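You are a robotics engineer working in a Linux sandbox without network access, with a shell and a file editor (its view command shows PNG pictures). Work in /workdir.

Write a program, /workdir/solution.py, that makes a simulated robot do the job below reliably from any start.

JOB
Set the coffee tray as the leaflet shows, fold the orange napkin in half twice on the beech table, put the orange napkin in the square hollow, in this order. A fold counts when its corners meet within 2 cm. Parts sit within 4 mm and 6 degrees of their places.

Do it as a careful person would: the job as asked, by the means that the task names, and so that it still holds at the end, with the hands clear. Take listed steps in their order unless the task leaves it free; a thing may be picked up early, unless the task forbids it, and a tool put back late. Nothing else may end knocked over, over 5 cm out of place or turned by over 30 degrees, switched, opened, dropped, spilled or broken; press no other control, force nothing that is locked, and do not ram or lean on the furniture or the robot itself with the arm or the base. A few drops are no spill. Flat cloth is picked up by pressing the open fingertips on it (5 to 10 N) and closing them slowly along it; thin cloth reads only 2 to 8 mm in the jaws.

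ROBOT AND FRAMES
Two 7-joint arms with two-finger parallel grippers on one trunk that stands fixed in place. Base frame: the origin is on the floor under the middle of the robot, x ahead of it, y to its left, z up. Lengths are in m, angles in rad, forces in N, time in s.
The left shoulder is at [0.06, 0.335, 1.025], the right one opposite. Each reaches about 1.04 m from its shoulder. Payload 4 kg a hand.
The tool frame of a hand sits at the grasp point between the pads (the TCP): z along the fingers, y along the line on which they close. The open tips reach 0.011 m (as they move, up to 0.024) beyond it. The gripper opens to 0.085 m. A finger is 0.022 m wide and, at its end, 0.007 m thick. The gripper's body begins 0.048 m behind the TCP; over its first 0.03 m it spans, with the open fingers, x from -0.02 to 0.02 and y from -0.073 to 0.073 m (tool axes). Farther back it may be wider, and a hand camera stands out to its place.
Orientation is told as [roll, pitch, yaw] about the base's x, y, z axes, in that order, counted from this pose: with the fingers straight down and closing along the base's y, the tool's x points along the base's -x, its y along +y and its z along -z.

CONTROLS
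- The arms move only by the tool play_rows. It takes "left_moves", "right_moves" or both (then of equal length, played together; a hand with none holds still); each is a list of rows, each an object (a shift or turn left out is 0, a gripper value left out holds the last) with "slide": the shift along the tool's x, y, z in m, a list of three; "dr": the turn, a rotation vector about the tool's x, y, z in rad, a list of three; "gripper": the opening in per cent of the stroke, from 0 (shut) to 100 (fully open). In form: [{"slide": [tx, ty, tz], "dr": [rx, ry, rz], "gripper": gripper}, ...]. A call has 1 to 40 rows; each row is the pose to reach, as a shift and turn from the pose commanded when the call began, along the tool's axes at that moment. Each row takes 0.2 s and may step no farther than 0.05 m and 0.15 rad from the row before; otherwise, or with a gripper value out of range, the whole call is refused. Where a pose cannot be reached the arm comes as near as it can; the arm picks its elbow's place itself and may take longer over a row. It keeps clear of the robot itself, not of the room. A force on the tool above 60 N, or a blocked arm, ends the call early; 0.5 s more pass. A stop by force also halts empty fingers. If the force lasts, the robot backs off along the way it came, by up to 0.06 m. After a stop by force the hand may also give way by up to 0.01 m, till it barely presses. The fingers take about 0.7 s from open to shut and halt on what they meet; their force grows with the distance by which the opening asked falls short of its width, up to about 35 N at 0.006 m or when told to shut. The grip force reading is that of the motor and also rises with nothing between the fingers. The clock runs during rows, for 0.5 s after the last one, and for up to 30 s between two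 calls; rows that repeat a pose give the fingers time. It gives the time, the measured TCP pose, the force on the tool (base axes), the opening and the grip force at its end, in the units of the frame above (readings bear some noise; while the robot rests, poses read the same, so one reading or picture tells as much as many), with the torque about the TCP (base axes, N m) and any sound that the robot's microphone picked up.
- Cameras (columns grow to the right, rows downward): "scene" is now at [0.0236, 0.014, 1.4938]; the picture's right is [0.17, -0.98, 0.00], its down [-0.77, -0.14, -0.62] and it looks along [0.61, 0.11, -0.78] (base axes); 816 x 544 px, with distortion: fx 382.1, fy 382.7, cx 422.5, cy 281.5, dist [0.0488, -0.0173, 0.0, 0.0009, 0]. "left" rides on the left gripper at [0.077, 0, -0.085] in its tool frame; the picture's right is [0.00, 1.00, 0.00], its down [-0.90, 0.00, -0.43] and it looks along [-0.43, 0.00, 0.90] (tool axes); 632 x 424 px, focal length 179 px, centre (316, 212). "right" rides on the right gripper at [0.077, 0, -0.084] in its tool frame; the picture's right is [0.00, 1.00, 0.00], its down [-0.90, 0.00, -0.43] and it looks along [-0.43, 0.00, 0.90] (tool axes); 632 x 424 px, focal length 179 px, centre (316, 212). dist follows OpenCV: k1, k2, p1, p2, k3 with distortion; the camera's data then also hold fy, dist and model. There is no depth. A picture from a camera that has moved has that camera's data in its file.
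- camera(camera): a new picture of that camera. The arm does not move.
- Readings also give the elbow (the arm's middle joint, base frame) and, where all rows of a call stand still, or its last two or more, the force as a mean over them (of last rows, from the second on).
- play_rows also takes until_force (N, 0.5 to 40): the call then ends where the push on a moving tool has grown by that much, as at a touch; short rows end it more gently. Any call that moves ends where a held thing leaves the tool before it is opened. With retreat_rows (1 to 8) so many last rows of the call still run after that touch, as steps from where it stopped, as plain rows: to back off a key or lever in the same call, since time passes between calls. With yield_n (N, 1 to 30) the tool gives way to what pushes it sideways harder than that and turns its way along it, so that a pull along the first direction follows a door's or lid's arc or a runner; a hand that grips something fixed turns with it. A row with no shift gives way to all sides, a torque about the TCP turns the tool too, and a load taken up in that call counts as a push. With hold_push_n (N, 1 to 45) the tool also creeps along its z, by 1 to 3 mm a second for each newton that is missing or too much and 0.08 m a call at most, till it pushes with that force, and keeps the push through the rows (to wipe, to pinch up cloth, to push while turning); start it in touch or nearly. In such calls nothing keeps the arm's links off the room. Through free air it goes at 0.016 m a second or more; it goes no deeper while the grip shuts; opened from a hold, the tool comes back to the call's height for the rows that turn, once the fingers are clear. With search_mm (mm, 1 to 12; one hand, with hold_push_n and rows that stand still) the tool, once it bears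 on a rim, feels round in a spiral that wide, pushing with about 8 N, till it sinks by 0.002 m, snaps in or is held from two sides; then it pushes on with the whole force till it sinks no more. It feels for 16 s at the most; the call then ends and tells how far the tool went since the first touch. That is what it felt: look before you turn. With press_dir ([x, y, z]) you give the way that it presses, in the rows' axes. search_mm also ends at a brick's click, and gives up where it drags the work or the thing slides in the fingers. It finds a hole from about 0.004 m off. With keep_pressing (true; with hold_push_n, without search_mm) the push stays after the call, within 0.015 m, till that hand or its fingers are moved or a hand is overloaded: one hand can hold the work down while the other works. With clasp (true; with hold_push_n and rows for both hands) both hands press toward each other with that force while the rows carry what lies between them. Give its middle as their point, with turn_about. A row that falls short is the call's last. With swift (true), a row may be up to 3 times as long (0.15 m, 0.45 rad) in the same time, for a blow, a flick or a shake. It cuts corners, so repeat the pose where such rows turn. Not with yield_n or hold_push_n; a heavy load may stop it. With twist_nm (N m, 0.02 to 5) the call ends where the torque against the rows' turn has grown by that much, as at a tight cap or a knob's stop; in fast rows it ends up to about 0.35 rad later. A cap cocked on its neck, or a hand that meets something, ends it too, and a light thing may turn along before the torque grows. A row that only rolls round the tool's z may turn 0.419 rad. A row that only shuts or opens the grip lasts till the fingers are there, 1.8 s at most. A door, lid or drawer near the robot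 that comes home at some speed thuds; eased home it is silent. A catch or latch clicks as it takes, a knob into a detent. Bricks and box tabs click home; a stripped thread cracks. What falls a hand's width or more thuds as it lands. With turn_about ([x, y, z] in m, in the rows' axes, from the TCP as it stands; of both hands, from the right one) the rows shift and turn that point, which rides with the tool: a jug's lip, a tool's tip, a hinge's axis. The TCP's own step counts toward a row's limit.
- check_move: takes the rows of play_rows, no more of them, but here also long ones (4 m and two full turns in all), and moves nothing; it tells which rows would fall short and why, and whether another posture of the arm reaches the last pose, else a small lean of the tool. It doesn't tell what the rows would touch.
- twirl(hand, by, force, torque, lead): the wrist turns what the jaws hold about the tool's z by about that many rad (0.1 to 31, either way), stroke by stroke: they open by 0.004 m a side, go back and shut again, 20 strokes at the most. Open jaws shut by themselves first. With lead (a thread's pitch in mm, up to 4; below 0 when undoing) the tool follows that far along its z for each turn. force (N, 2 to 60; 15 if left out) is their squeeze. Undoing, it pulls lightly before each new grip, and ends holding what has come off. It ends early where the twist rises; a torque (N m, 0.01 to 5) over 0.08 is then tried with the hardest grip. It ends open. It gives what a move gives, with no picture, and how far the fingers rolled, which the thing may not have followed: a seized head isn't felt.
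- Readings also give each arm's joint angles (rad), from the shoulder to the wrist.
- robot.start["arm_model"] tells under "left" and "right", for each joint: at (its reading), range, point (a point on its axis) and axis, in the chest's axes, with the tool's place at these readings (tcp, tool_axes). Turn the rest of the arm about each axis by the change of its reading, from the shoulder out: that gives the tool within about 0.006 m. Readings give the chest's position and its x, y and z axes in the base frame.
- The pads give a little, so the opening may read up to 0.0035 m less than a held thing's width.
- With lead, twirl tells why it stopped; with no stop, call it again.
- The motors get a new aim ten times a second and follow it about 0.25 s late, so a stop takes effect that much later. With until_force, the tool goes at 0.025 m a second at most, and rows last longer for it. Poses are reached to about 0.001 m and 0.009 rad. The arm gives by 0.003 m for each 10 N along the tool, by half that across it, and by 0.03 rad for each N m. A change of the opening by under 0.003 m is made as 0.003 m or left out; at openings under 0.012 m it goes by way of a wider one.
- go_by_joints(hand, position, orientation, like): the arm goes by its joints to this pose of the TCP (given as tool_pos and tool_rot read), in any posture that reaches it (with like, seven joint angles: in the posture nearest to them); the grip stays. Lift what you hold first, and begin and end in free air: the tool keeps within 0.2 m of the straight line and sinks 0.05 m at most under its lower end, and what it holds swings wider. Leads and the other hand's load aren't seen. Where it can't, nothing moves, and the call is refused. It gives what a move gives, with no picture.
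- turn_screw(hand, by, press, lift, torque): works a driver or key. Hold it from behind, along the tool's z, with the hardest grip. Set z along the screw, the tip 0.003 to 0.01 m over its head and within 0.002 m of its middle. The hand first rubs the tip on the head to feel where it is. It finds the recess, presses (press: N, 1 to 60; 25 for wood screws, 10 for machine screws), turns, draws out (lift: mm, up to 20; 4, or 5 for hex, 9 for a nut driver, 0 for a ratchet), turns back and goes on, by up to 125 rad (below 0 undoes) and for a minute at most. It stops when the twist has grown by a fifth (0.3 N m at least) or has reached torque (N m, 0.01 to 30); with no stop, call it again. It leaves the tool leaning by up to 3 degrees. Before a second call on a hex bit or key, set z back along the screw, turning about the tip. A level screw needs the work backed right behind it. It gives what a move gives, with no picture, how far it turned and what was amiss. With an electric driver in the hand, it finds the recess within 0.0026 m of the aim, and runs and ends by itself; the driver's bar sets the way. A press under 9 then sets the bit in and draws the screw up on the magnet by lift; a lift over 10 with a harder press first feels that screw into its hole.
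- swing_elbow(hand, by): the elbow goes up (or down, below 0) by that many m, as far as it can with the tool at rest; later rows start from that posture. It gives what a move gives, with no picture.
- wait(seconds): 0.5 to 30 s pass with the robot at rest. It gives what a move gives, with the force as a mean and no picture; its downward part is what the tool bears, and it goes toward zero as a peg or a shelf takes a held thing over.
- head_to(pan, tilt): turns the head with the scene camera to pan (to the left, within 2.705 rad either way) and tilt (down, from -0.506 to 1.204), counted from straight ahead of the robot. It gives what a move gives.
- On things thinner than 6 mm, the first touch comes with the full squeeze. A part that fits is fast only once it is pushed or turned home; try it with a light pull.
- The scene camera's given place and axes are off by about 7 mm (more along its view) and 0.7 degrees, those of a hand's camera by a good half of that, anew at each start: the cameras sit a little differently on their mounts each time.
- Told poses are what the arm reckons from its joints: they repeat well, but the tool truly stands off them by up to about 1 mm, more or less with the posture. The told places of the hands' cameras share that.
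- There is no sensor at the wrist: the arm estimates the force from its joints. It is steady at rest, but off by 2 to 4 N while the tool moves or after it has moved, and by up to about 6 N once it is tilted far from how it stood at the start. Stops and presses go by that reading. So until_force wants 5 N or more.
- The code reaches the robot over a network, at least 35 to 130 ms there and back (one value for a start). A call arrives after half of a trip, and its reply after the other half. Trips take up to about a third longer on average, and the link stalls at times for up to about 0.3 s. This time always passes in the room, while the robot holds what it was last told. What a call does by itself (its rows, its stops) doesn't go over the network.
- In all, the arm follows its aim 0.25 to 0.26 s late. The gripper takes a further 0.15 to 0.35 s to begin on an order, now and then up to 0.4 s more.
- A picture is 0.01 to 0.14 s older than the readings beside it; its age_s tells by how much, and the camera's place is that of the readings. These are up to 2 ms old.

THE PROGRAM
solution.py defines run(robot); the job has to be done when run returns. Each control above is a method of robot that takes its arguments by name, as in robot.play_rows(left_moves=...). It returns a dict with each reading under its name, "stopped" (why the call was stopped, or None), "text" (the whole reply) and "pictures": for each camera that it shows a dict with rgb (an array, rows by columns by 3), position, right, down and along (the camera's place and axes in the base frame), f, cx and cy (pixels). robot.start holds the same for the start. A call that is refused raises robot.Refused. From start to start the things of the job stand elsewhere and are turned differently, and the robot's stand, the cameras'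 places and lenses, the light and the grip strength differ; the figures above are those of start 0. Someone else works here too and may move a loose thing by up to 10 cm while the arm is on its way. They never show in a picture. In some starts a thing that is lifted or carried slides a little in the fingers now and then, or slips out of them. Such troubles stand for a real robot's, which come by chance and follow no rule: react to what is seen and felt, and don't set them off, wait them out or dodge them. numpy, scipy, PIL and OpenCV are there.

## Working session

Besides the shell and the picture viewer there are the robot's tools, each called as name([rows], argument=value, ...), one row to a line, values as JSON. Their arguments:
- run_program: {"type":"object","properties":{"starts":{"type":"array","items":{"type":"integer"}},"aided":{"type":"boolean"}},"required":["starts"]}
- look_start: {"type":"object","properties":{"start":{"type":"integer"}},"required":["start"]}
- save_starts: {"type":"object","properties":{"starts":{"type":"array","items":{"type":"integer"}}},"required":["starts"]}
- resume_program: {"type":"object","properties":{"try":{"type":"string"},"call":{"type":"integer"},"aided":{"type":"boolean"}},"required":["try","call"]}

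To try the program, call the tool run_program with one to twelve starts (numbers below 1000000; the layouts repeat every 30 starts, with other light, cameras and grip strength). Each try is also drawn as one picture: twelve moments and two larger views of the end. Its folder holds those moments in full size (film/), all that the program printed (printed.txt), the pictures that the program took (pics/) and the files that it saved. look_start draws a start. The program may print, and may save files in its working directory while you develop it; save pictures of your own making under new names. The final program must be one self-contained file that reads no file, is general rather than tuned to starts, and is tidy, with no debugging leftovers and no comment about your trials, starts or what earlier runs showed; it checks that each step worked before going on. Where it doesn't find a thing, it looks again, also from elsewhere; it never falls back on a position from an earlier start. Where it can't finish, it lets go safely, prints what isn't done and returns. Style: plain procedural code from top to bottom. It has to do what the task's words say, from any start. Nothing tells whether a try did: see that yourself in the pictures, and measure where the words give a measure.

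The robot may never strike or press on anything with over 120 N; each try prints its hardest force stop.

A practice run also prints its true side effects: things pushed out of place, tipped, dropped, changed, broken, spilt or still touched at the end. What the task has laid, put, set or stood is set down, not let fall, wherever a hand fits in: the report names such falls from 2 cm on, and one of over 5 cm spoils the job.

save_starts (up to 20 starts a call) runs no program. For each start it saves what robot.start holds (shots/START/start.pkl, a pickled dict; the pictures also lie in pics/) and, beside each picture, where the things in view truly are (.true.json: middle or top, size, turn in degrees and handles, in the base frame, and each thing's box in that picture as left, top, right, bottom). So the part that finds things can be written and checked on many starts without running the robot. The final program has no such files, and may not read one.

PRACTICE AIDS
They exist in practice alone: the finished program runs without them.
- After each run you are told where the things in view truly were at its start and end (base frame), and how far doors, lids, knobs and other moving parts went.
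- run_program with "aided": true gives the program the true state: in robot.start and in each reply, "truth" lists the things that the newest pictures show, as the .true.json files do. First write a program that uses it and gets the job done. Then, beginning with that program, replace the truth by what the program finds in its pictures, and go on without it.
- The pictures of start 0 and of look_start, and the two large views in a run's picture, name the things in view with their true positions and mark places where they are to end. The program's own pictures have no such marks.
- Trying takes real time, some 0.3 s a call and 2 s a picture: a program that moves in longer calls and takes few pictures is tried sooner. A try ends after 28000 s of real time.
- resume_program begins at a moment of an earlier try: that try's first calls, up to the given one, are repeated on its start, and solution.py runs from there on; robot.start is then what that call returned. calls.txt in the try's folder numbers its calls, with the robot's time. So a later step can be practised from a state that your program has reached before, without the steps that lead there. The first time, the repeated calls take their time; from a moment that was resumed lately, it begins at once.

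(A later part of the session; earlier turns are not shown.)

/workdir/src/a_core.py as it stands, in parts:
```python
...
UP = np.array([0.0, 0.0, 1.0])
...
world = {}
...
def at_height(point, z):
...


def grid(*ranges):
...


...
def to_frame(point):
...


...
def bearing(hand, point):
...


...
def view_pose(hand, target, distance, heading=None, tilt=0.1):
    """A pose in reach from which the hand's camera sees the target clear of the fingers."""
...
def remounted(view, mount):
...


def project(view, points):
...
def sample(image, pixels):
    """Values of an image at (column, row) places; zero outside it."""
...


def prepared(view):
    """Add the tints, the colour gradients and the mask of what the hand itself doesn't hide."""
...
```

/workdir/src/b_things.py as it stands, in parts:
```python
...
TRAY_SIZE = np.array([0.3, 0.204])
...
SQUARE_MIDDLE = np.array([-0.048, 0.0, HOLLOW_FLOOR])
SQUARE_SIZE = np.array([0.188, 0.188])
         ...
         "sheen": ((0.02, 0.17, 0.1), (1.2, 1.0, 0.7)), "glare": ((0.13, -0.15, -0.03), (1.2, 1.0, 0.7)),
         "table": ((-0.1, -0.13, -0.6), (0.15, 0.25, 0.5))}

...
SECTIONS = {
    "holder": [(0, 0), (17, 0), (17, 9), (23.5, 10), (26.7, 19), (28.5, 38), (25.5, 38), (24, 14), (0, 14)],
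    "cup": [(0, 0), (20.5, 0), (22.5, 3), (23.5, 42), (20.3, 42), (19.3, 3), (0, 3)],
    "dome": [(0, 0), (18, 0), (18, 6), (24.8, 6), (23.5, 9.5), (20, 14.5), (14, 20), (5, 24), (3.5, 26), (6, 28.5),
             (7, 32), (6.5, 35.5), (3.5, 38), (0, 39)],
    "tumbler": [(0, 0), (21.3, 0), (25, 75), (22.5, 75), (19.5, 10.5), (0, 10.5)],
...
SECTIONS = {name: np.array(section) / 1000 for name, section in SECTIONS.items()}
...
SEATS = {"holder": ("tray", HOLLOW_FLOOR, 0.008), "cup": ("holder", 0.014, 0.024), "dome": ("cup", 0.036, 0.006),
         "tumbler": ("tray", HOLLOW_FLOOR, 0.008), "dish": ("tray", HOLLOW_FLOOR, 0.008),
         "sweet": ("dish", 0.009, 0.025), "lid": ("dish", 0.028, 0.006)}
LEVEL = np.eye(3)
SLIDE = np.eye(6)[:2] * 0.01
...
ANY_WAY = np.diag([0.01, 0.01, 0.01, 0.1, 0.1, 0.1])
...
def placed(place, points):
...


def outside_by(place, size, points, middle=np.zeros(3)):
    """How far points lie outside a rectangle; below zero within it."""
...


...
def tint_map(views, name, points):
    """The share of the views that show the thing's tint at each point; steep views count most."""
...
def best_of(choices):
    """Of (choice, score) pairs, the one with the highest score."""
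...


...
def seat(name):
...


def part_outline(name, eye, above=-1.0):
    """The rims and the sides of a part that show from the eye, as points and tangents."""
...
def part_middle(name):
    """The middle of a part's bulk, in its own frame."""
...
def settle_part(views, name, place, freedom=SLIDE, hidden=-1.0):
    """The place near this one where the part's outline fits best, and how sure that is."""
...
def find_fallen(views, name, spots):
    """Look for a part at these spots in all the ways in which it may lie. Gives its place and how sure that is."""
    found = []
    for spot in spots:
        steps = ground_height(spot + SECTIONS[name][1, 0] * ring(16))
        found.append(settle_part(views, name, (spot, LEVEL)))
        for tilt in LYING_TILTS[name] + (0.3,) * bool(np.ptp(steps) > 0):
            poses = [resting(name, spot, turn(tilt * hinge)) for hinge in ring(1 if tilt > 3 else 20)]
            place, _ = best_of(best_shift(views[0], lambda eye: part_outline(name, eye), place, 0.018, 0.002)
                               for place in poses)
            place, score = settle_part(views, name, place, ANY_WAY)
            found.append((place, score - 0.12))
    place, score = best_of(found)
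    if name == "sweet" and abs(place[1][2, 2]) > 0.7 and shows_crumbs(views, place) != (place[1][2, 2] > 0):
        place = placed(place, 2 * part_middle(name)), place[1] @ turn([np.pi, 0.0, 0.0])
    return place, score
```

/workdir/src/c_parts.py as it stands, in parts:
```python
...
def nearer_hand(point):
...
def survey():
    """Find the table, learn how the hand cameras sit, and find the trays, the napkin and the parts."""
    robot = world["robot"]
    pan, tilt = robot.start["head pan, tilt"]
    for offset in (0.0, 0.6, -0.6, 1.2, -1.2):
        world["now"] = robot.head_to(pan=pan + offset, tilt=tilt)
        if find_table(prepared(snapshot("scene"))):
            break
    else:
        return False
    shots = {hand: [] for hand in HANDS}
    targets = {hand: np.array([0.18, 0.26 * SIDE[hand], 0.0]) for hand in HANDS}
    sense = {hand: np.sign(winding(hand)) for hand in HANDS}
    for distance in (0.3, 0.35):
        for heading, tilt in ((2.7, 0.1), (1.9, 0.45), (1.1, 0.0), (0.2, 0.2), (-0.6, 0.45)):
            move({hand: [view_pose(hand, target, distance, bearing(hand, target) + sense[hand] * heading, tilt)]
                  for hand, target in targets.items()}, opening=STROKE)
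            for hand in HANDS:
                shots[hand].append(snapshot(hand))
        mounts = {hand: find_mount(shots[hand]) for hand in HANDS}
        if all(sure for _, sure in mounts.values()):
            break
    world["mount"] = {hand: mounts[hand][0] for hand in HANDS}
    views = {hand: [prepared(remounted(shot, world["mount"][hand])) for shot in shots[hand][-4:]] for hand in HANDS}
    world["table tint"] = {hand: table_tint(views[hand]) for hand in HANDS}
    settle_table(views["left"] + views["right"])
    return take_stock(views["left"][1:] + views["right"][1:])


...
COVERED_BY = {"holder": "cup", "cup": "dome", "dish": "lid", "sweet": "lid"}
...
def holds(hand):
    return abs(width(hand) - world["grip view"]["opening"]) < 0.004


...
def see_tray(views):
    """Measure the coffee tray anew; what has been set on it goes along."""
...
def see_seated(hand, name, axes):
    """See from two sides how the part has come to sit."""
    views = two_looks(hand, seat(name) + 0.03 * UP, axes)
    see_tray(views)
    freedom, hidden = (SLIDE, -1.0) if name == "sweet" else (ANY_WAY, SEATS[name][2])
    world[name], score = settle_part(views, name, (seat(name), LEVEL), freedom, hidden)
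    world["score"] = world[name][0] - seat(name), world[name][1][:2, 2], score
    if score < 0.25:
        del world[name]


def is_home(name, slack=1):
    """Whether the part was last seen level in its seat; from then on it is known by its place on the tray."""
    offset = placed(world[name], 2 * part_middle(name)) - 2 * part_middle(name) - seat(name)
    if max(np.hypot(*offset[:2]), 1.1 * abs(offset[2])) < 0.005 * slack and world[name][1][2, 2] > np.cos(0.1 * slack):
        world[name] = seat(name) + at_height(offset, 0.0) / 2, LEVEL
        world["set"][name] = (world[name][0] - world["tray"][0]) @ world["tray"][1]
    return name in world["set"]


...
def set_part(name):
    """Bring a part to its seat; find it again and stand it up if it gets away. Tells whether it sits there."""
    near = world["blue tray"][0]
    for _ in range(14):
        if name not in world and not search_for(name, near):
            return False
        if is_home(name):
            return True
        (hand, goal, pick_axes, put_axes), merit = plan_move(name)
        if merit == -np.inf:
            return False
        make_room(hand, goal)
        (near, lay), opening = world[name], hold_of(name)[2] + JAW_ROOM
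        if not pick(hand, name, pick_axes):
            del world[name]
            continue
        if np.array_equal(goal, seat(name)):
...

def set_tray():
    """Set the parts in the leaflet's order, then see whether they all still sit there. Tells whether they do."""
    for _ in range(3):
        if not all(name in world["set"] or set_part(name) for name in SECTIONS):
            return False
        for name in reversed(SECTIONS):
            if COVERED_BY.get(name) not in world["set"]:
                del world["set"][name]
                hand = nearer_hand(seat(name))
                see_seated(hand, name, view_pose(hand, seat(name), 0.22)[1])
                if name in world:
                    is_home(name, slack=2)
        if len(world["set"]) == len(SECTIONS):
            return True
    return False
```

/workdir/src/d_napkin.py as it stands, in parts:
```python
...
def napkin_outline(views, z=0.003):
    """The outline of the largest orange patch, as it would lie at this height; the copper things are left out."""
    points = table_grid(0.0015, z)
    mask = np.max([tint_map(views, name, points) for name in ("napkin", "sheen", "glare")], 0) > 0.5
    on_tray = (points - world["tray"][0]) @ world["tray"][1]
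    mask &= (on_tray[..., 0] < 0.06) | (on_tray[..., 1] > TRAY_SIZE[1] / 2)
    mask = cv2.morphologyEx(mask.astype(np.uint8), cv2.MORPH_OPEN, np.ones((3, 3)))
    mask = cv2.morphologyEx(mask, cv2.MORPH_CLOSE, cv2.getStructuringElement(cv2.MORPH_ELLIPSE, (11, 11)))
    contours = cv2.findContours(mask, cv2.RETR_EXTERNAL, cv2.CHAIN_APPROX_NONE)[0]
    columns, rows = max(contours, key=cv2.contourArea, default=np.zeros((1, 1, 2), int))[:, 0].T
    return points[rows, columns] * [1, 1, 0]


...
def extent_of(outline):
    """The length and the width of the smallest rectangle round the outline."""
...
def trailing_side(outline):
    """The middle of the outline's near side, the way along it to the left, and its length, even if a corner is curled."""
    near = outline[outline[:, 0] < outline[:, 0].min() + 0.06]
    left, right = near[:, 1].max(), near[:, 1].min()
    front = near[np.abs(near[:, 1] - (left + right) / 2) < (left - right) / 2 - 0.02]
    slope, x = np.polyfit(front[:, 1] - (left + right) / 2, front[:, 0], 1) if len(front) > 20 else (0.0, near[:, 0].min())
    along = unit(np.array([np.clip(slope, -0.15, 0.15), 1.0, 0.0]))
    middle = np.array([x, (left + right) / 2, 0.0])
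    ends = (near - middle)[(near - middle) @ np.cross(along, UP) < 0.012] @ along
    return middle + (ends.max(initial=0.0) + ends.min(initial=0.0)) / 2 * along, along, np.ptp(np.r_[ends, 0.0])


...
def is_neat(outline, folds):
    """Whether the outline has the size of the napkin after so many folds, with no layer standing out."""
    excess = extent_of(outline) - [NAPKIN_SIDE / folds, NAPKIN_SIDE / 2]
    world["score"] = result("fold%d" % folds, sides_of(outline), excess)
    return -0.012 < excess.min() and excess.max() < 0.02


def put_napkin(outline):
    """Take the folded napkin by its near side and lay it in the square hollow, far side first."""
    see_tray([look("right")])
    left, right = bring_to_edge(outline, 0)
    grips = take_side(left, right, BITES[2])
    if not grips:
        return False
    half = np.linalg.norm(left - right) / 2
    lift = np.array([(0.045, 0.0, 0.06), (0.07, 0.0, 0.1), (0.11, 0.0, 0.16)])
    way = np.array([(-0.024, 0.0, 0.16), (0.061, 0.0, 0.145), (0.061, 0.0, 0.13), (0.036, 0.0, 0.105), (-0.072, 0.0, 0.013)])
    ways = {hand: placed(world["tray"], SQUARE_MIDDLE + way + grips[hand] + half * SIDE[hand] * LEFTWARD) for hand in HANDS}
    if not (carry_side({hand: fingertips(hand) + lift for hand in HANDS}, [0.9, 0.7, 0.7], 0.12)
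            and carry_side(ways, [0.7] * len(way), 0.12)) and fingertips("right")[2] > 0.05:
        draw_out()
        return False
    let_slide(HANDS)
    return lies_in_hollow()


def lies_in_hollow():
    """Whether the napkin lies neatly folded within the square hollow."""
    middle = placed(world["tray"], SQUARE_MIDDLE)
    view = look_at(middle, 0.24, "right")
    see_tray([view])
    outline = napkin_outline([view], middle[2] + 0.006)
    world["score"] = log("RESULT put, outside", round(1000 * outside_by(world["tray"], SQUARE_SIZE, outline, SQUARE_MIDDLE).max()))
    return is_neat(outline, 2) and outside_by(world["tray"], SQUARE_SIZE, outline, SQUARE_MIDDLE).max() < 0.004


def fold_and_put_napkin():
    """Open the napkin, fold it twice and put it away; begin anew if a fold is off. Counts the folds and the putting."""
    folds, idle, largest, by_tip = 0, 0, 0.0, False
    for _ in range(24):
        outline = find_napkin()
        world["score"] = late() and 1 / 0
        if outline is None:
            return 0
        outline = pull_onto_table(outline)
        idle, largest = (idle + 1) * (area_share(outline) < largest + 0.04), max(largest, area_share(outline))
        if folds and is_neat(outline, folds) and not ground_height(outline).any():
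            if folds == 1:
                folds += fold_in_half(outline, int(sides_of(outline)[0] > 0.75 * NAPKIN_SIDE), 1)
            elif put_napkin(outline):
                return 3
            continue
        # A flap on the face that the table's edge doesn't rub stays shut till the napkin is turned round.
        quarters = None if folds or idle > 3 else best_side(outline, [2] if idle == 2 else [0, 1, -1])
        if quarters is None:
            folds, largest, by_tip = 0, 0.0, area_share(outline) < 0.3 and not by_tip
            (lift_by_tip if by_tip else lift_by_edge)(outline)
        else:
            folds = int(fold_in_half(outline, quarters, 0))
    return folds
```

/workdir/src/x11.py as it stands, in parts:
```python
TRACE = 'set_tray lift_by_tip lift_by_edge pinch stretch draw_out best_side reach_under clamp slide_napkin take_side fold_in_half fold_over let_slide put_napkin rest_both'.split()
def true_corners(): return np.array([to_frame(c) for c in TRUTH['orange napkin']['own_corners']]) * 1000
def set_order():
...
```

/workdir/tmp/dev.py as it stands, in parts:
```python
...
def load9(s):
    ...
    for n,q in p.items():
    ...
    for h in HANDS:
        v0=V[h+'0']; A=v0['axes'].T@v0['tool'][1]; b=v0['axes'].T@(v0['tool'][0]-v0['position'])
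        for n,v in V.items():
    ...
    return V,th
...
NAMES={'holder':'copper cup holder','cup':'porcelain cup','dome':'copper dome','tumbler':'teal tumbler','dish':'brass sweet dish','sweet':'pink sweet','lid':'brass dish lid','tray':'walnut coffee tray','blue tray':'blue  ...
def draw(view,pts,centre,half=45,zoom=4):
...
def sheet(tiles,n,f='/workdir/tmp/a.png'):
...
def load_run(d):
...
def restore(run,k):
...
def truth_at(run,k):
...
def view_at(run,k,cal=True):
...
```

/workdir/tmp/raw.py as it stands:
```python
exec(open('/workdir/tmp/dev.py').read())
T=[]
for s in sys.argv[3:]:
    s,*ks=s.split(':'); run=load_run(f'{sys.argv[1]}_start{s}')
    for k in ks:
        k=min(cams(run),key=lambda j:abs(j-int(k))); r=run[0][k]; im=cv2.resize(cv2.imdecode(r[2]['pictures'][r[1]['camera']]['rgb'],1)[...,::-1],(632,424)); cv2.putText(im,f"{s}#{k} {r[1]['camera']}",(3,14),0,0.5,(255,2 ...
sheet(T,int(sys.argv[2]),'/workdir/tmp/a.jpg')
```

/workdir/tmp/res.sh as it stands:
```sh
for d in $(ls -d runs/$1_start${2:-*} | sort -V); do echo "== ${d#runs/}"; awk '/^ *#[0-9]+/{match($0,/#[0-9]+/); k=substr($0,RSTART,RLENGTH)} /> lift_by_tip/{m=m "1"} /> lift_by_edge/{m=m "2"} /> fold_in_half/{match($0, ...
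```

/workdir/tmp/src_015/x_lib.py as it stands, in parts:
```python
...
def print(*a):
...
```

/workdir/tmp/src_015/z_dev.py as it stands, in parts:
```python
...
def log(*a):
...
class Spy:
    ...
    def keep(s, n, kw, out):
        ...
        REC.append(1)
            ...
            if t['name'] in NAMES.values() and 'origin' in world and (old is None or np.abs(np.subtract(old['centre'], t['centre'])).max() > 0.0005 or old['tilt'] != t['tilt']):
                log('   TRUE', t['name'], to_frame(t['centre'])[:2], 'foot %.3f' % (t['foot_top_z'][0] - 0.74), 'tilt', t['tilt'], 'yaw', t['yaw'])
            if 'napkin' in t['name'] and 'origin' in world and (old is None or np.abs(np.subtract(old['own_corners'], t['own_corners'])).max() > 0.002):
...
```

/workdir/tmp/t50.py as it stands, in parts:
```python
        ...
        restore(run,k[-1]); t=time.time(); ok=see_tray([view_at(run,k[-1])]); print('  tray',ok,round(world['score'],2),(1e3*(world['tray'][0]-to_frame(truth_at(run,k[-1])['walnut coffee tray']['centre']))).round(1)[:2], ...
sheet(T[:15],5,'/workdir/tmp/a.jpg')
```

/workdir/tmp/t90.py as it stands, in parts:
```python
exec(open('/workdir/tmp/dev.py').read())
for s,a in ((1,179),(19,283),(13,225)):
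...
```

```bash
cd /workdir; cat > tmp/t91.py <<'E'
exec(open('/workdir/tmp/dev.py').read())
import re
C=[]
for d in sorted(glob.glob('/workdir/runs/039_start*')+glob.glob('/workdir/runs/012_start*')):
    run=load_run(d.split('/')[-1]); L=[l for l in open(d+'/log.txt') if 'cam' in l or '< see_seated' in l]
    for i,l in enumerate(L):
        if '< see_seated' in l:
            name=l.split()[2]; ks=[int(re.search(r'#(\d+)',x).group(1)) for x in L[i-2:i]]
            restore(run,ks[0]); views=[view_at(run,k,False) for k in ks]; th=truth_at(run,ks[1]); t=th.get(NAMES[name])
            w={k:v for k,v in world.items() if k not in('grip view','now')}
            C.append((d[-11:],name,ks,w,views,at_height(to_frame(t['centre']),t['foot_top_z'][0]-0.74),t['tilt']))
pickle.dump(C,open('/workdir/tmp/seated.pkl','wb')); print(len(C))
T=[]
for d,name,ks,w,views,true,tilt in C:
    if name=='dome' and d in('039_start20','/039_start9','039_start21','039_start18'):
        world.clear(); world.update(w)
        for v in views:
            v=remounted(v,world['mount'][v['camera']]); p,_=part_outline(name,v['position']-true,0.006)
            im=draw(v,true+p,true+0.015*UP,40,4); cv2.putText(im,f'{d} {ks}',(3,14),0,0.45,(255,255,255)); T.append(im)
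sheet(T,6,'/workdir/tmp/a.jpg')
E
python3 tmp/t91.py
```

```text
209
```

View /workdir/tmp/a.jpg

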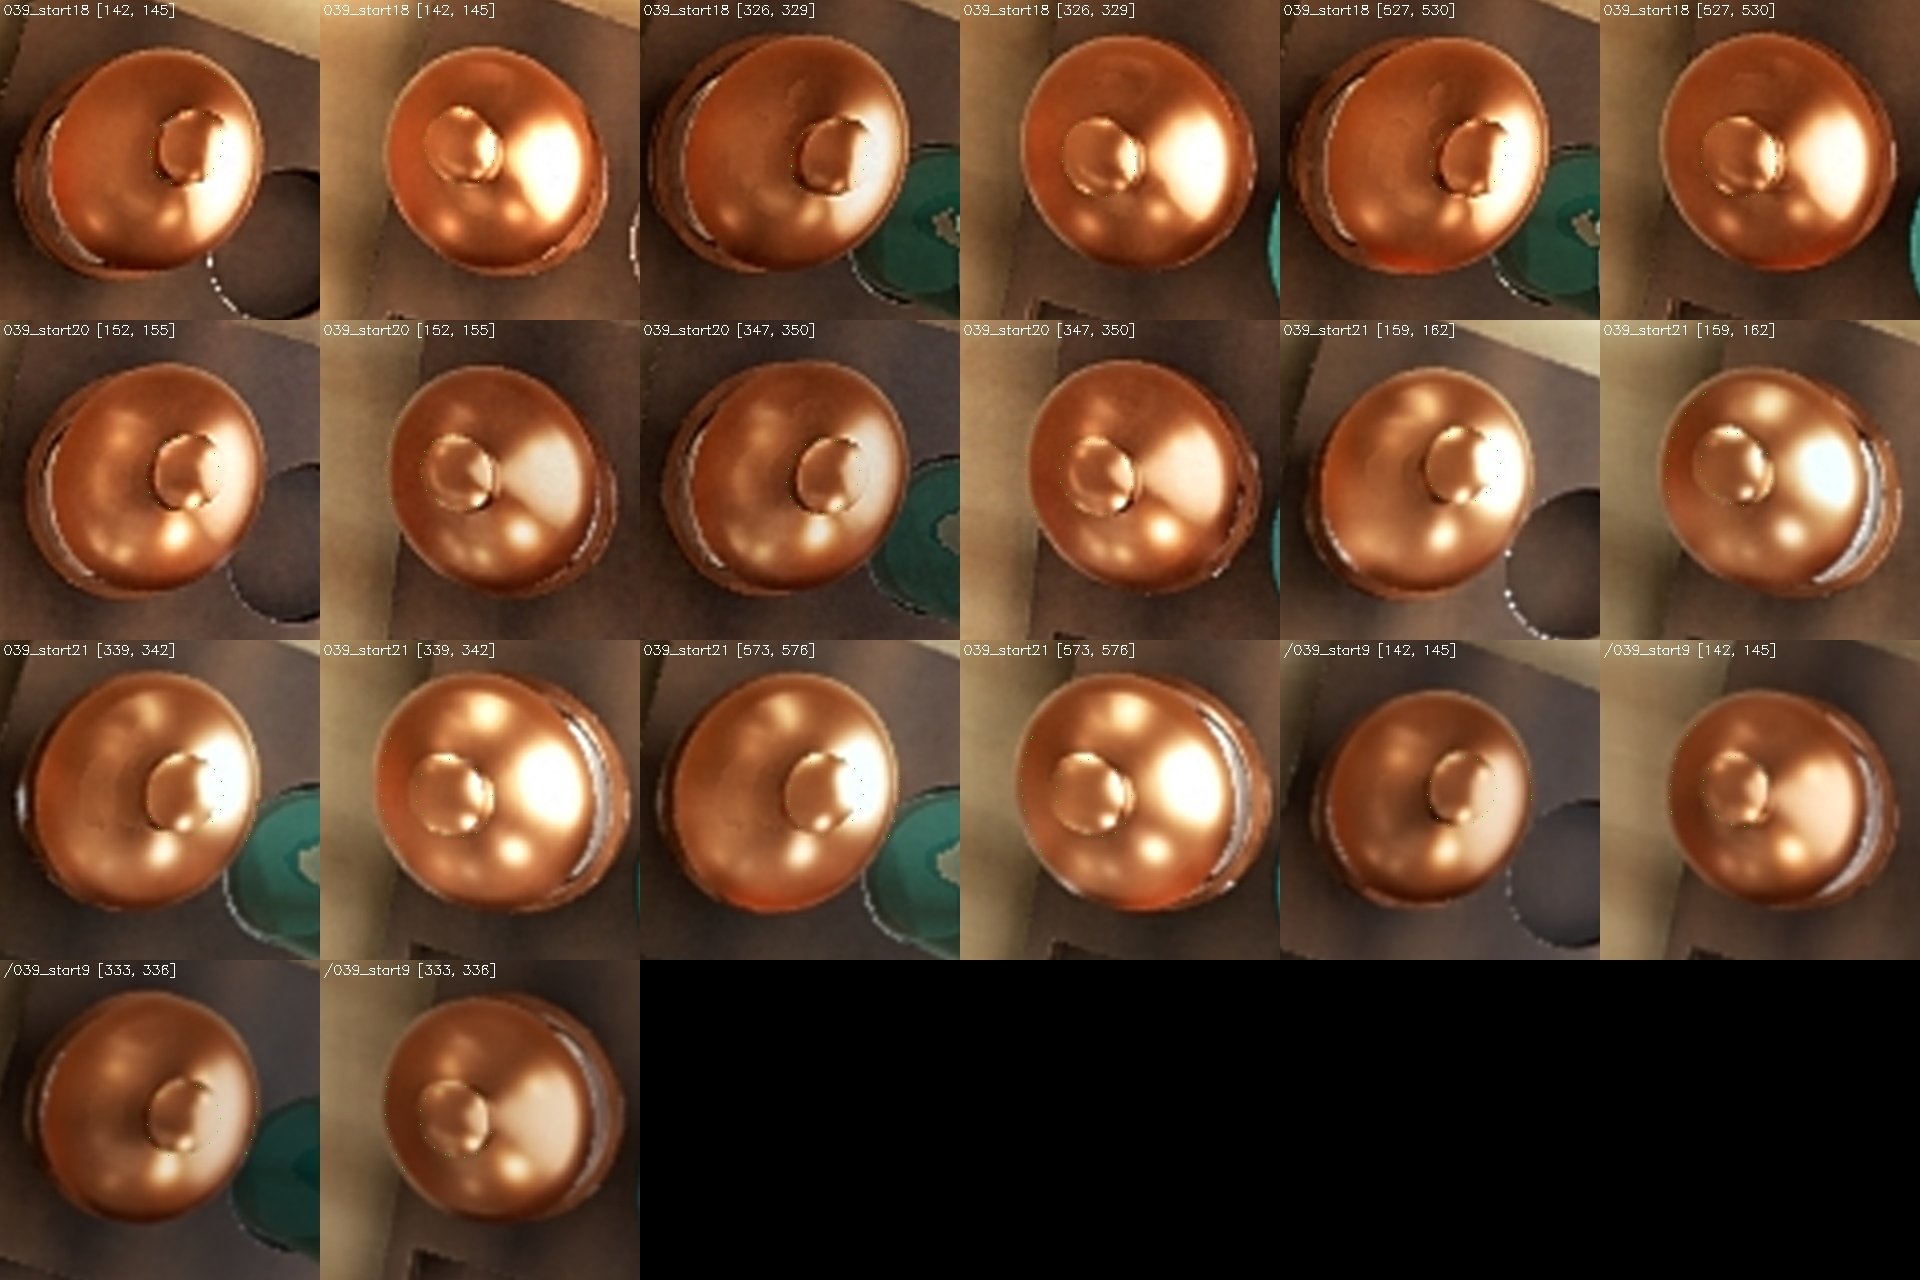

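```bash
cd /workdir; cat > tmp/t92.py <<'E'
exec(open('/workdir/tmp/dev.py').read())
C=pickle.load(open('/workdir/tmp/seated.pkl','rb')); R={}
for d,name,ks,w,views,true,tilt in C:
    world.clear(); world.update(w); world['set'].pop(name,None)
    views=[prepared(remounted(v,world['mount'][v['camera']])) for v in views]
    see_tray(views)
    for less in ((0,0.001) if name=='dome' else (0.001,)):
        freedom, hidden = (SLIDE, -1.0) if name == "sweet" else (ANY_WAY, SEATS[name][2]-less)
        place,score=settle_part(views, name, (seat(name), LEVEL), freedom, hidden)
        offset = placed(place, 2 * part_middle(name)) - 2 * part_middle(name) - seat(name)
        row=[1000*np.hypot(*offset[:2]),1000*offset[2],100*np.arccos(place[1][2,2]),100*score,1000*np.linalg.norm(true-seat(name)),tilt]
        R.setdefault((name,less),[]).append(row)
        if less and (row[0]>3.5 or abs(row[1])>3 or row[2]>7 or row[3]<45): print(d,name,ks,np.round(row,1))
for k,v in R.items(): v=np.array(v); print(k,len(v),'min',v.min(0).round(1),'mean',v.mean(0).round(1),'max',v.max(0).round(1))
E
python3 tmp/t92.py; python3 tmp/raw.py 039 3 23:516 23:523 23:582 4:455 7:531 7:489
```

```text
/012_start1 cup [206, 209] [  1.4  -1.8  10.8  46.4   1.1 180. ]
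/012_start1 cup [243, 246] [  1.    1.8   1.5  39.1   1.8 180. ]
012_start11 dome [158, 161] [ 0.7  3.1  1.1 87.   2.1  0. ]
012_start15 sweet [291, 294] [ 3.9  0.   0.  46.3  2.   0. ]
012_start16 dome [142, 145] [ 2.5 -1.2  8.4 55.9  1.4  0. ]
/012_start4 sweet [333, 336] [ 2.6  0.   0.  36.1  0.2  0. ]
/012_start7 sweet [358, 361] [ 3.8  0.   0.  40.7  0.3  0. ]
039_start12 sweet [378, 381] [ 3.3  0.   0.  40.7  1.8  0. ]
039_start15 sweet [294, 297] [ 4.3  0.   0.  39.8  2.9  0. ]
039_start16 sweet [295, 298] [ 2.4  0.   0.  36.1  0.3  0. ]
039_start18 dome [142, 145] [ 1.9  3.1  0.6 79.7  1.1  0. ]
039_start18 sweet [269, 272] [ 2.7  0.   0.  39.8  0.9  0. ]
039_start18 dome [527, 530] [ 2.   3.4  0.8 66.9  0.9  0. ]
/039_start2 sweet [260, 263] [ 2.   0.   0.  36.1  1.1  0. ]
039_start20 sweet [290, 293] [ 2.5  0.   0.  39.8  0.8  0. ]
039_start20 cup [353, 356] [ 1.7  5.4 14.9 -0.6  1.4  0. ]
039_start20 holder [359, 362] [ 5.2  1.2  5.3 37.6  1.5  0. ]
/039_start4 sweet [278, 281] [ 1.5  0.   0.  37.   0.5  0. ]
/039_start7 sweet [277, 280] [ 1.8  0.   0.  35.2  1.2  0. ]
/039_start9 sweet [276, 279] [ 1.2  0.   0.  34.3  0.9  0. ]
('holder', 0.001) 23 min [ 0.3 -1.7  1.7 37.6  0.4  0. ] mean [ 1.1  0.6  3.2 67.8  0.9  0. ] max [ 5.2  2.8  5.3 77.3  1.8  0. ]
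('cup', 0.001) 24 min [ 0.  -1.8  1.5 -0.6  0.2  0. ] mean [ 1.   0.8  4.7 83.1  1.1 15. ] max [  1.7   5.4  14.9  98.2   2.4 180. ]
('dome', 0) 41 min [ 0.2 -6.3  0.1 18.9  0.3  0. ] mean [ 2.   0.8  4.2 62.2  1.4  0. ] max [11.8  5.2 11.3 84.5  3.   0. ]
('dome', 0.001) 41 min [ 0.3 -1.2  0.1 55.9  0.3  0. ] mean [ 1.5  1.3  1.5 72.9  1.4  0. ] max [ 2.9  3.4  8.4 87.   3.   0. ]
('tumbler', 0.001) 41 min [ 0.1 -1.3  0.1 69.4  0.1  0. ] mean [ 0.9 -0.1  0.6 81.1  0.9  0. ] max [ 2.   1.6  1.3 90.2  2.3  0. ]
('dish', 0.001) 20 min [ 0.1 -2.3  0.1 58.4  0.1  0. ] mean [ 1.  -0.7  0.9 80.8  0.8  0. ] max [ 2.6  1.5  2.2 94.4  2.3  0. ]
('sweet', 0.001) 20 min [ 1.  -0.   0.  34.3  0.2  0. ] mean [ 2.3  0.   0.  42.5  1.   0. ] max [ 4.3  0.   0.  54.6  2.9  0. ]
('lid', 0.001) 40 min [ 0.1 -0.7  0.3 80.   0.1  0. ] mean [ 1.1  0.5  2.  85.5  1.1  0. ] max [ 2.9  1.2  3.2 92.9  2.4  0. ]
```

View /workdir/tmp/a.jpg

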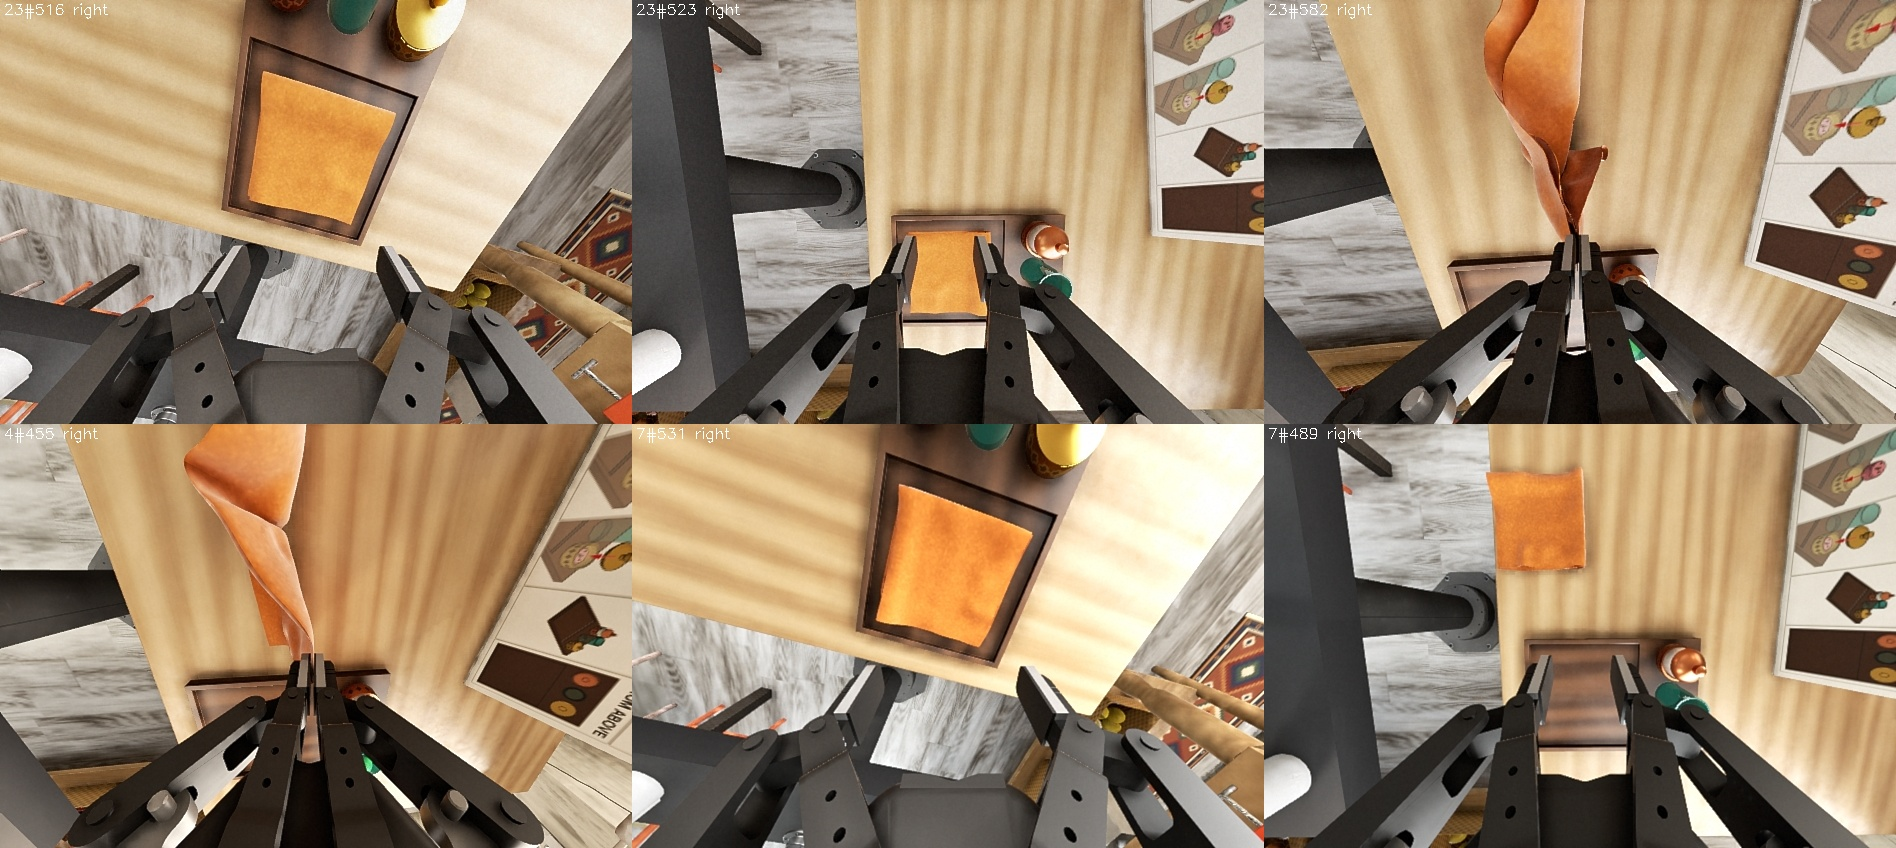

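```bash
cd /workdir; cat > tmp/t93.py <<'E'
exec(open('/workdir/tmp/dev.py').read())
import re
C=[]
for d in sorted(glob.glob('/workdir/runs/03[89]_start*')):
    L=[l for l in open(d+'/log.txt') if ' cam ' in l or 'RESULT put' in l]; run=None
    for i,l in enumerate(L):
        if 'RESULT put' in l:
            run=run or load_run(d.split('/')[-1]); k=int(re.search(r'#(\d+)',L[i-1]).group(1)); restore(run,k)
            C.append((d[-11:],k,{k:v for k,v in world.items() if k not in('grip view','now')},view_at(run,k,False),truth_at(run,k)['orange napkin']))
pickle.dump(C,open('/workdir/tmp/puts.pkl','wb')); T=[]
for d,k,w,v,t in C:
    world.clear(); world.update(w); v=prepared(remounted(v,world['mount']['right'])); see_tray([v])
    m=placed(world['tray'],SQUARE_MIDDLE); P=m+grid(np.arange(-0.12,0.12,0.001),np.arange(-0.12,0.12,0.001),[0.006])[::-1,::-1,0]
    im=sample(v['rgb'],project(v,P))[...,::-1].astype(np.uint8).copy(); cv2.putText(im,d,(3,14),0,0.45,(0,0,0))
    M=(255*np.dstack([tint_map([v],n,P) for n in('glare','sheen','napkin')])).astype(np.uint8)
    T+=[im,M]
    ti=sample(v['tint'],project(v,P))-world['table tint']['right']; o=outside_by(world['tray'],SQUARE_SIZE,P,SQUARE_MIDDLE)
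    print(d,'napkin',np.percentile(ti[o<-0.045],[1,50],0).round(2).tolist(),'tray',np.percentile(ti[(o>-0.006)&(o<0.004)],[50,99],0).round(2).tolist())
sheet(T,8,'/workdir/tmp/a.jpg')
E
python3 tmp/t93.py
```

```text
/038_start1 napkin [[0.12, 0.05, -0.84], [0.35, 0.49, 0.06]] tray [[0.24, -0.02, -1.17], [0.54, 0.46, 0.09]]
038_start10 napkin [[0.25, 0.47, -0.15], [0.36, 0.54, -0.11]] tray [[0.24, 0.0, -1.29], [0.55, 0.3, -0.52]]
038_start11 napkin [[0.32, 0.47, -0.17], [0.37, 0.52, -0.03]] tray [[0.22, -0.04, -1.19], [0.53, 0.15, -0.47]]
038_start13 napkin [[0.34, 0.47, -0.16], [0.41, 0.52, 0.06]] tray [[0.22, -0.03, -1.07], [0.52, 0.16, -0.41]]
038_start19 napkin [[0.22, 0.45, -0.07], [0.31, 0.52, 0.0]] tray [[0.2, -0.02, -1.16], [0.5, 0.41, -0.05]]
038_start26 napkin [[0.31, 0.5, -0.1], [0.36, 0.53, -0.01]] tray [[0.21, -0.02, -1.21], [0.46, 0.21, -0.4]]
/038_start8 napkin [[0.28, 0.46, 0.05], [0.33, 0.5, 0.1]] tray [[0.2, -0.04, -1.0], [0.47, 0.22, -0.23]]
039_start12 napkin [[0.17, 0.42, -0.19], [0.36, 0.51, 0.04]] tray [[0.23, 0.0, -1.01], [0.51, 0.14, -0.29]]
039_start15 napkin [[0.25, 0.47, -0.12], [0.36, 0.53, -0.03]] tray [[0.22, 0.01, -1.12], [0.43, 0.19, -0.57]]
039_start16 napkin [[0.25, 0.52, -0.1], [0.29, 0.55, -0.05]] tray [[0.21, 0.02, -1.02], [0.45, 0.24, -0.35]]
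039_start18 napkin [[0.22, 0.43, -0.07], [0.35, 0.49, 0.07]] tray [[0.24, -0.02, -1.05], [0.56, 0.2, -0.38]]
/039_start2 napkin [[0.29, 0.48, -0.11], [0.41, 0.53, 0.07]] tray [[0.22, -0.03, -1.07], [0.5, 0.12, -0.33]]
039_start21 napkin [[0.18, 0.45, -0.03], [0.27, 0.51, 0.11]] tray [[0.23, 0.04, -0.93], [0.5, 0.24, -0.23]]
039_start23 napkin [[0.17, 0.47, 0.0], [0.24, 0.53, 0.06]] tray [[0.22, 0.03, -0.83], [0.5, 0.26, -0.13]]
039_start24 napkin [[0.28, 0.49, -0.02], [0.32, 0.52, 0.01]] tray [[0.19, -0.02, -1.07], [0.48, 0.25, -0.28]]
/039_start7 napkin [[0.17, 0.48, 0.06], [0.32, 0.53, 0.15]] tray [[0.22, 0.02, -0.92], [0.52, 0.22, -0.18]]
```

View /workdir/tmp/a.jpg

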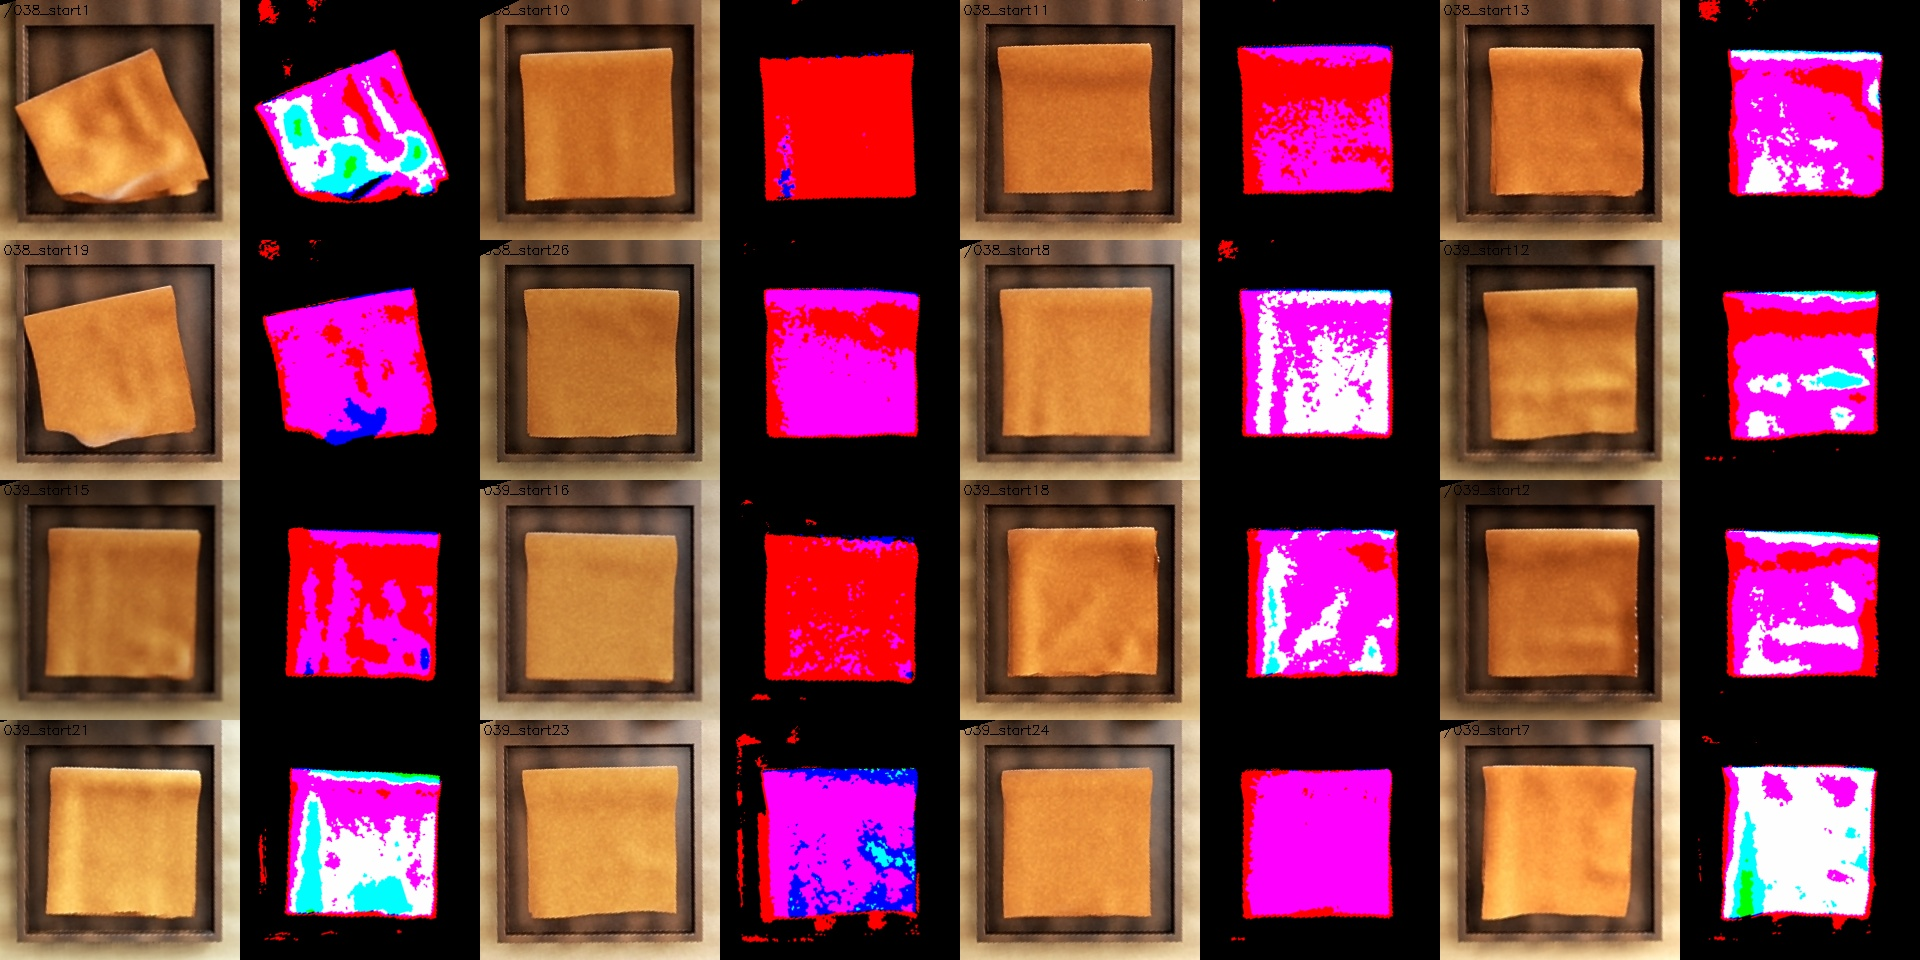

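```bash
cd /workdir; python3 - <<'E'
def rep(a,b):
    global s
    assert s.count(a)==1,(s.count(a),a)
    s=s.replace(a,b)
p='src/b_things.py'; s=open(p).read()
rep('''         "table": ((-0.1, -0.13, -0.6), (0.15, 0.25, 0.5))}''','''         "napkin on tray": ((0.08, 0.33, -0.5), (1.2, 1.0, 0.7)), "table": ((-0.1, -0.13, -0.6), (0.15, 0.25, 0.5))}''')
rep('''            found.append((place, score - 0.12))
    place, score = best_of(found)
''','''            found.append((place, score - 0.12))
    place, score = best_of((place, score * (placed(place, part_middle(name))[0] > 0.005)) for place, score in found)
''')
open(p,'w').write(s)
p='src/c_parts.py'; s=open(p).read()
rep('(ANY_WAY, SEATS[name][2])','(ANY_WAY, SEATS[name][2] - 0.001)')
rep('''        if is_home(name):
            return True
        (hand''','''        if is_home(name, 1.5 if name == "sweet" else 1.0):
            return True
        (hand''')
rep('def is_home(name, slack=1):','def is_home(name, slack):')
rep(s[s.index('def set_tray():'):],'''def check_again(name):
    """Look at a part that has been set; it no longer counts as set unless it shows in its seat from some side."""
    del world["set"][name]
    hand = nearer_hand(seat(name))
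    for twist in (0.0, 0.8, -0.8):
        see_seated(hand, name, view_pose(hand, seat(name), 0.22, bearing(hand, seat(name)) + twist)[1])
        if name in world and is_home(name, 2.0):
            break


def set_tray():
    """Set the parts in the leaflet's order, then see whether they all still sit there. Tells whether they do."""
    for _ in range(3):
        if not all(name in world["set"] or set_part(name) for name in SECTIONS):
            return False
        for name in reversed(SECTIONS):
            if COVERED_BY.get(name) not in world["set"]:
                check_again(name)
        if len(world["set"]) == len(SECTIONS):
            return True
    return False
''')
open(p,'w').write(s)
p='src/d_napkin.py'; s=open(p).read()
rep('''    """The outline of the largest orange patch, as it would lie at this height; the copper things are left out."""''','''    """The outline of the largest orange patch, as it would lie at this height; walnut and copper are left out."""''')
rep('''    mask = np.max([tint_map(views, name, points) for name in ("napkin", "sheen", "glare")], 0) > 0.5
''','''    mask = np.where(outside_by(world["tray"], TRAY_SIZE, points) < 0.003, tint_map(views, "napkin on tray", points),
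                    np.max([tint_map(views, name, points) for name in ("napkin", "sheen", "glare")], 0)) > 0.5
''')
rep('np.clip(slope, -0.15, 0.15)','np.clip(slope, -0.22, 0.22)')
rep('    return -0.012 < excess.min() and excess.max() < 0.02','    return excess.min() > -0.012 and excess[0] < (0.02, 0.016)[folds - 1] and excess[1] < 0.013')
rep('(-0.072, 0.0, 0.013)])','(-0.067, 0.002, 0.013)])')
rep('for _ in range(24):','for _ in range(36):')
open(p,'w').write(s)
E
cat > tmp/t94.py <<'E'
exec(open('/workdir/tmp/dev.py').read())
for d,k,w,v,t in pickle.load(open('/workdir/tmp/puts.pkl','rb')):
    world.clear(); world.update(w); v=prepared(remounted(v,world['mount']['right'])); see_tray([v])
    o=napkin_outline([v],0.014); print(d,(1000*(extent_of(o)-0.145)).round(),round(1000*outside_by(world["tray"], SQUARE_SIZE, o, SQUARE_MIDDLE).max()))
E
python3 tmp/t94.py; cat tmp/top.py; cat tmp/strip.py | head -30; ls runs | grep 'start3$\|start33$'
```

```text
/038_start1 [ 7. -3.] 6
038_start10 [ 5. -3.] -16
038_start11 [ 5. -2.] -14
038_start13 [ 7. -3.] -12
038_start19 [ 6. -2.] 0
038_start26 [ 5. -1.] -17
/038_start8 [ 2. -1.] -17
039_start12 [7. 0.] -15
039_start15 [ 5. -1.] -15
039_start16 [ 5. -3.] -11
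039_start18 [ 1. -3.] -17
/039_start2 [ 5. -1.] -15
039_start21 [ 5. -2.] -13
039_start23 [10.  2.] -15
039_start24 [ 0. -1.] -17
/039_start7 [11.  5.] -14
exec(open('/workdir/tmp/strip.py').read().split("if __name__")[0])
n=int(sys.argv[1]); x0,x1,y0,y1=map(float,sys.argv[2].split(',')); res=(y1-y0)*n/1600; T=[]
for s in sys.argv[3:]:
    d,*ks=s.split(':'); run=load_run(d if '_' in d else d+'*')
    for k in ks:
        k=min(cams(run),key=lambda j:abs(j-int(k))); g=[j for j in cams(run) if abs(j-k)<=2]; restore(run,k)
        im,px=top([view_at(run,j) for j in g],res,0.004 if y1>-0.1 else 0.013,x0,x1,y0,y1)
        for x in np.arange(0,x1,0.05):
            for y in np.arange(-0.4,0.3,0.05): cv2.drawMarker(im,px((x,y)),(0,0,0),0,5)
        t=truth_at(run,g[-1]).get('orange napkin')
        for i,c in enumerate(t['own_corners'] if t else []): cv2.circle(im,px(to_frame(c)),3,[(255,0,0),(255,255,255)][i%2],1)
        cv2.putText(im,f'{d}#{k}',(2,12),0,0.45,(0,0,0)); T.append(im)
sheet(T,n,'/workdir/tmp/a.jpg')
exec(open('/workdir/tmp/dev.py').read())
def top(V,res,z=0.003,x0=-0.04,x1=0.42,y0=-0.23,y1=0.27):
    P=grid(np.arange(x1,x0,-res),np.arange(y1,y0,-res),[z])[:,:,0]; im=0;W=1e-6
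    for v in V:
        px=project(v,P); w=(unit(v['position']-P)[...,2]**12*sample(v['free'],px))[...,None]; im=im+w*sample(v['rgb'],px); W=W+w
    return np.clip(im/W,0,255).astype(np.uint8)[...,::-1].copy(),lambda p:(int(round((y1-p[1])/res)),int(round((x1-p[0])/res)))
def groups(run,first=29):
    G=[]
    for k in cams(run):
        if k<first or run[0][k][1]['camera']=='scene': continue
        if G and k-G[-1][-1]==2: G[-1].append(k)
        else: G.append([k])
    return G
def tile(run,g,nxt,res,tag,line=True,**kw):
    restore(run,max(g[-1],40)); V=[view_at(run,k) for k in g]; im,px=top(V,res,**kw)
    if line:
        for p in napkin_outline(V)[::3]: cv2.circle(im,px(p),0,(0,255,0))
    t=truth_at(run,g[-1]).get('orange napkin')
    for i,c in enumerate(t['own_corners'] if t else []): cv2.circle(im,px(to_frame(c)),3,[(255,0,0),(255,255,255)][i%2],1)
    for k in range(g[-1],nxt):
        n,kw,o=run[0][k]
        if 'hold_push_n' in kw:
            for h in HANDS:
                if h+'_moves' in kw:
                    world['now']=o; p,A=pose(h); p=p+0.024*A[:,2]
                    cv2.line(im,px(p-0.02*A[:,1]),px(p+0.02*A[:,1]),(0,0,0),1); cv2.putText(im,'%.1f'%(run[0][min(k+1,len(run[0])-1)][2].get(h+'_width',0)*1000),px(p+[0.02,-0.015,0]),0,0.35,(255,255,0))
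    cv2.putText(im,f'{tag}#{g[0]}',(2,10),0,0.38,(0,0,0)); return im
if __name__=='__main__':
    n=int(sys.argv[2]); res=0.5*n/1700; T=[]
    for s in sys.argv[3:]:
009_start3
010_start3
011_start3
```

look_start(start=3)

```text
clock: 0.0
left_tool_pos: [0.454, -0.07, 1.0787]
left_tool_rot: [0.002, 0.0, 0.0]
left_ft_force: [0.0, 0.0, 0.0]
left_wrist_torque: [0.0, 0.0, 0.0]
left_width: 0.0853
left_gripper_force: 0.0
left_joint angles: [0.784, 0.632, -0.016, 0.864, 0.009, 1.646, 2.346]
left_elbow: [0.24, 0.1579, 1.3639]
right_tool_pos: [0.4972, -0.5646, 1.0006]
right_tool_rot: [0.0, 0.0, 0.0]
right_ft_force: [0.0, 0.0, 0.0]
right_wrist_torque: [0.0, 0.0, 0.0]
right_width: 0.0853
right_gripper_force: 0.2
right_joint angles: [-0.087, 0.531, 0.679, 1.391, -0.333, 1.335, -2.367]
right_elbow: [0.2751, -0.3559, 1.386]
chest position: [-0.0001, -0.0, 1.0248]
chest axes: [[1.0, -0.0002, 0.0], [0.0002, 1.0, 0.0], [0.0, 0.0, 1.0]]
head pan, tilt: [-0.908, 0.719]
pictures: runs/040_start3/pics/000_scene.png, runs/040_start3/pics/000_right.png, runs/040_start3/pics/000_left.png
```

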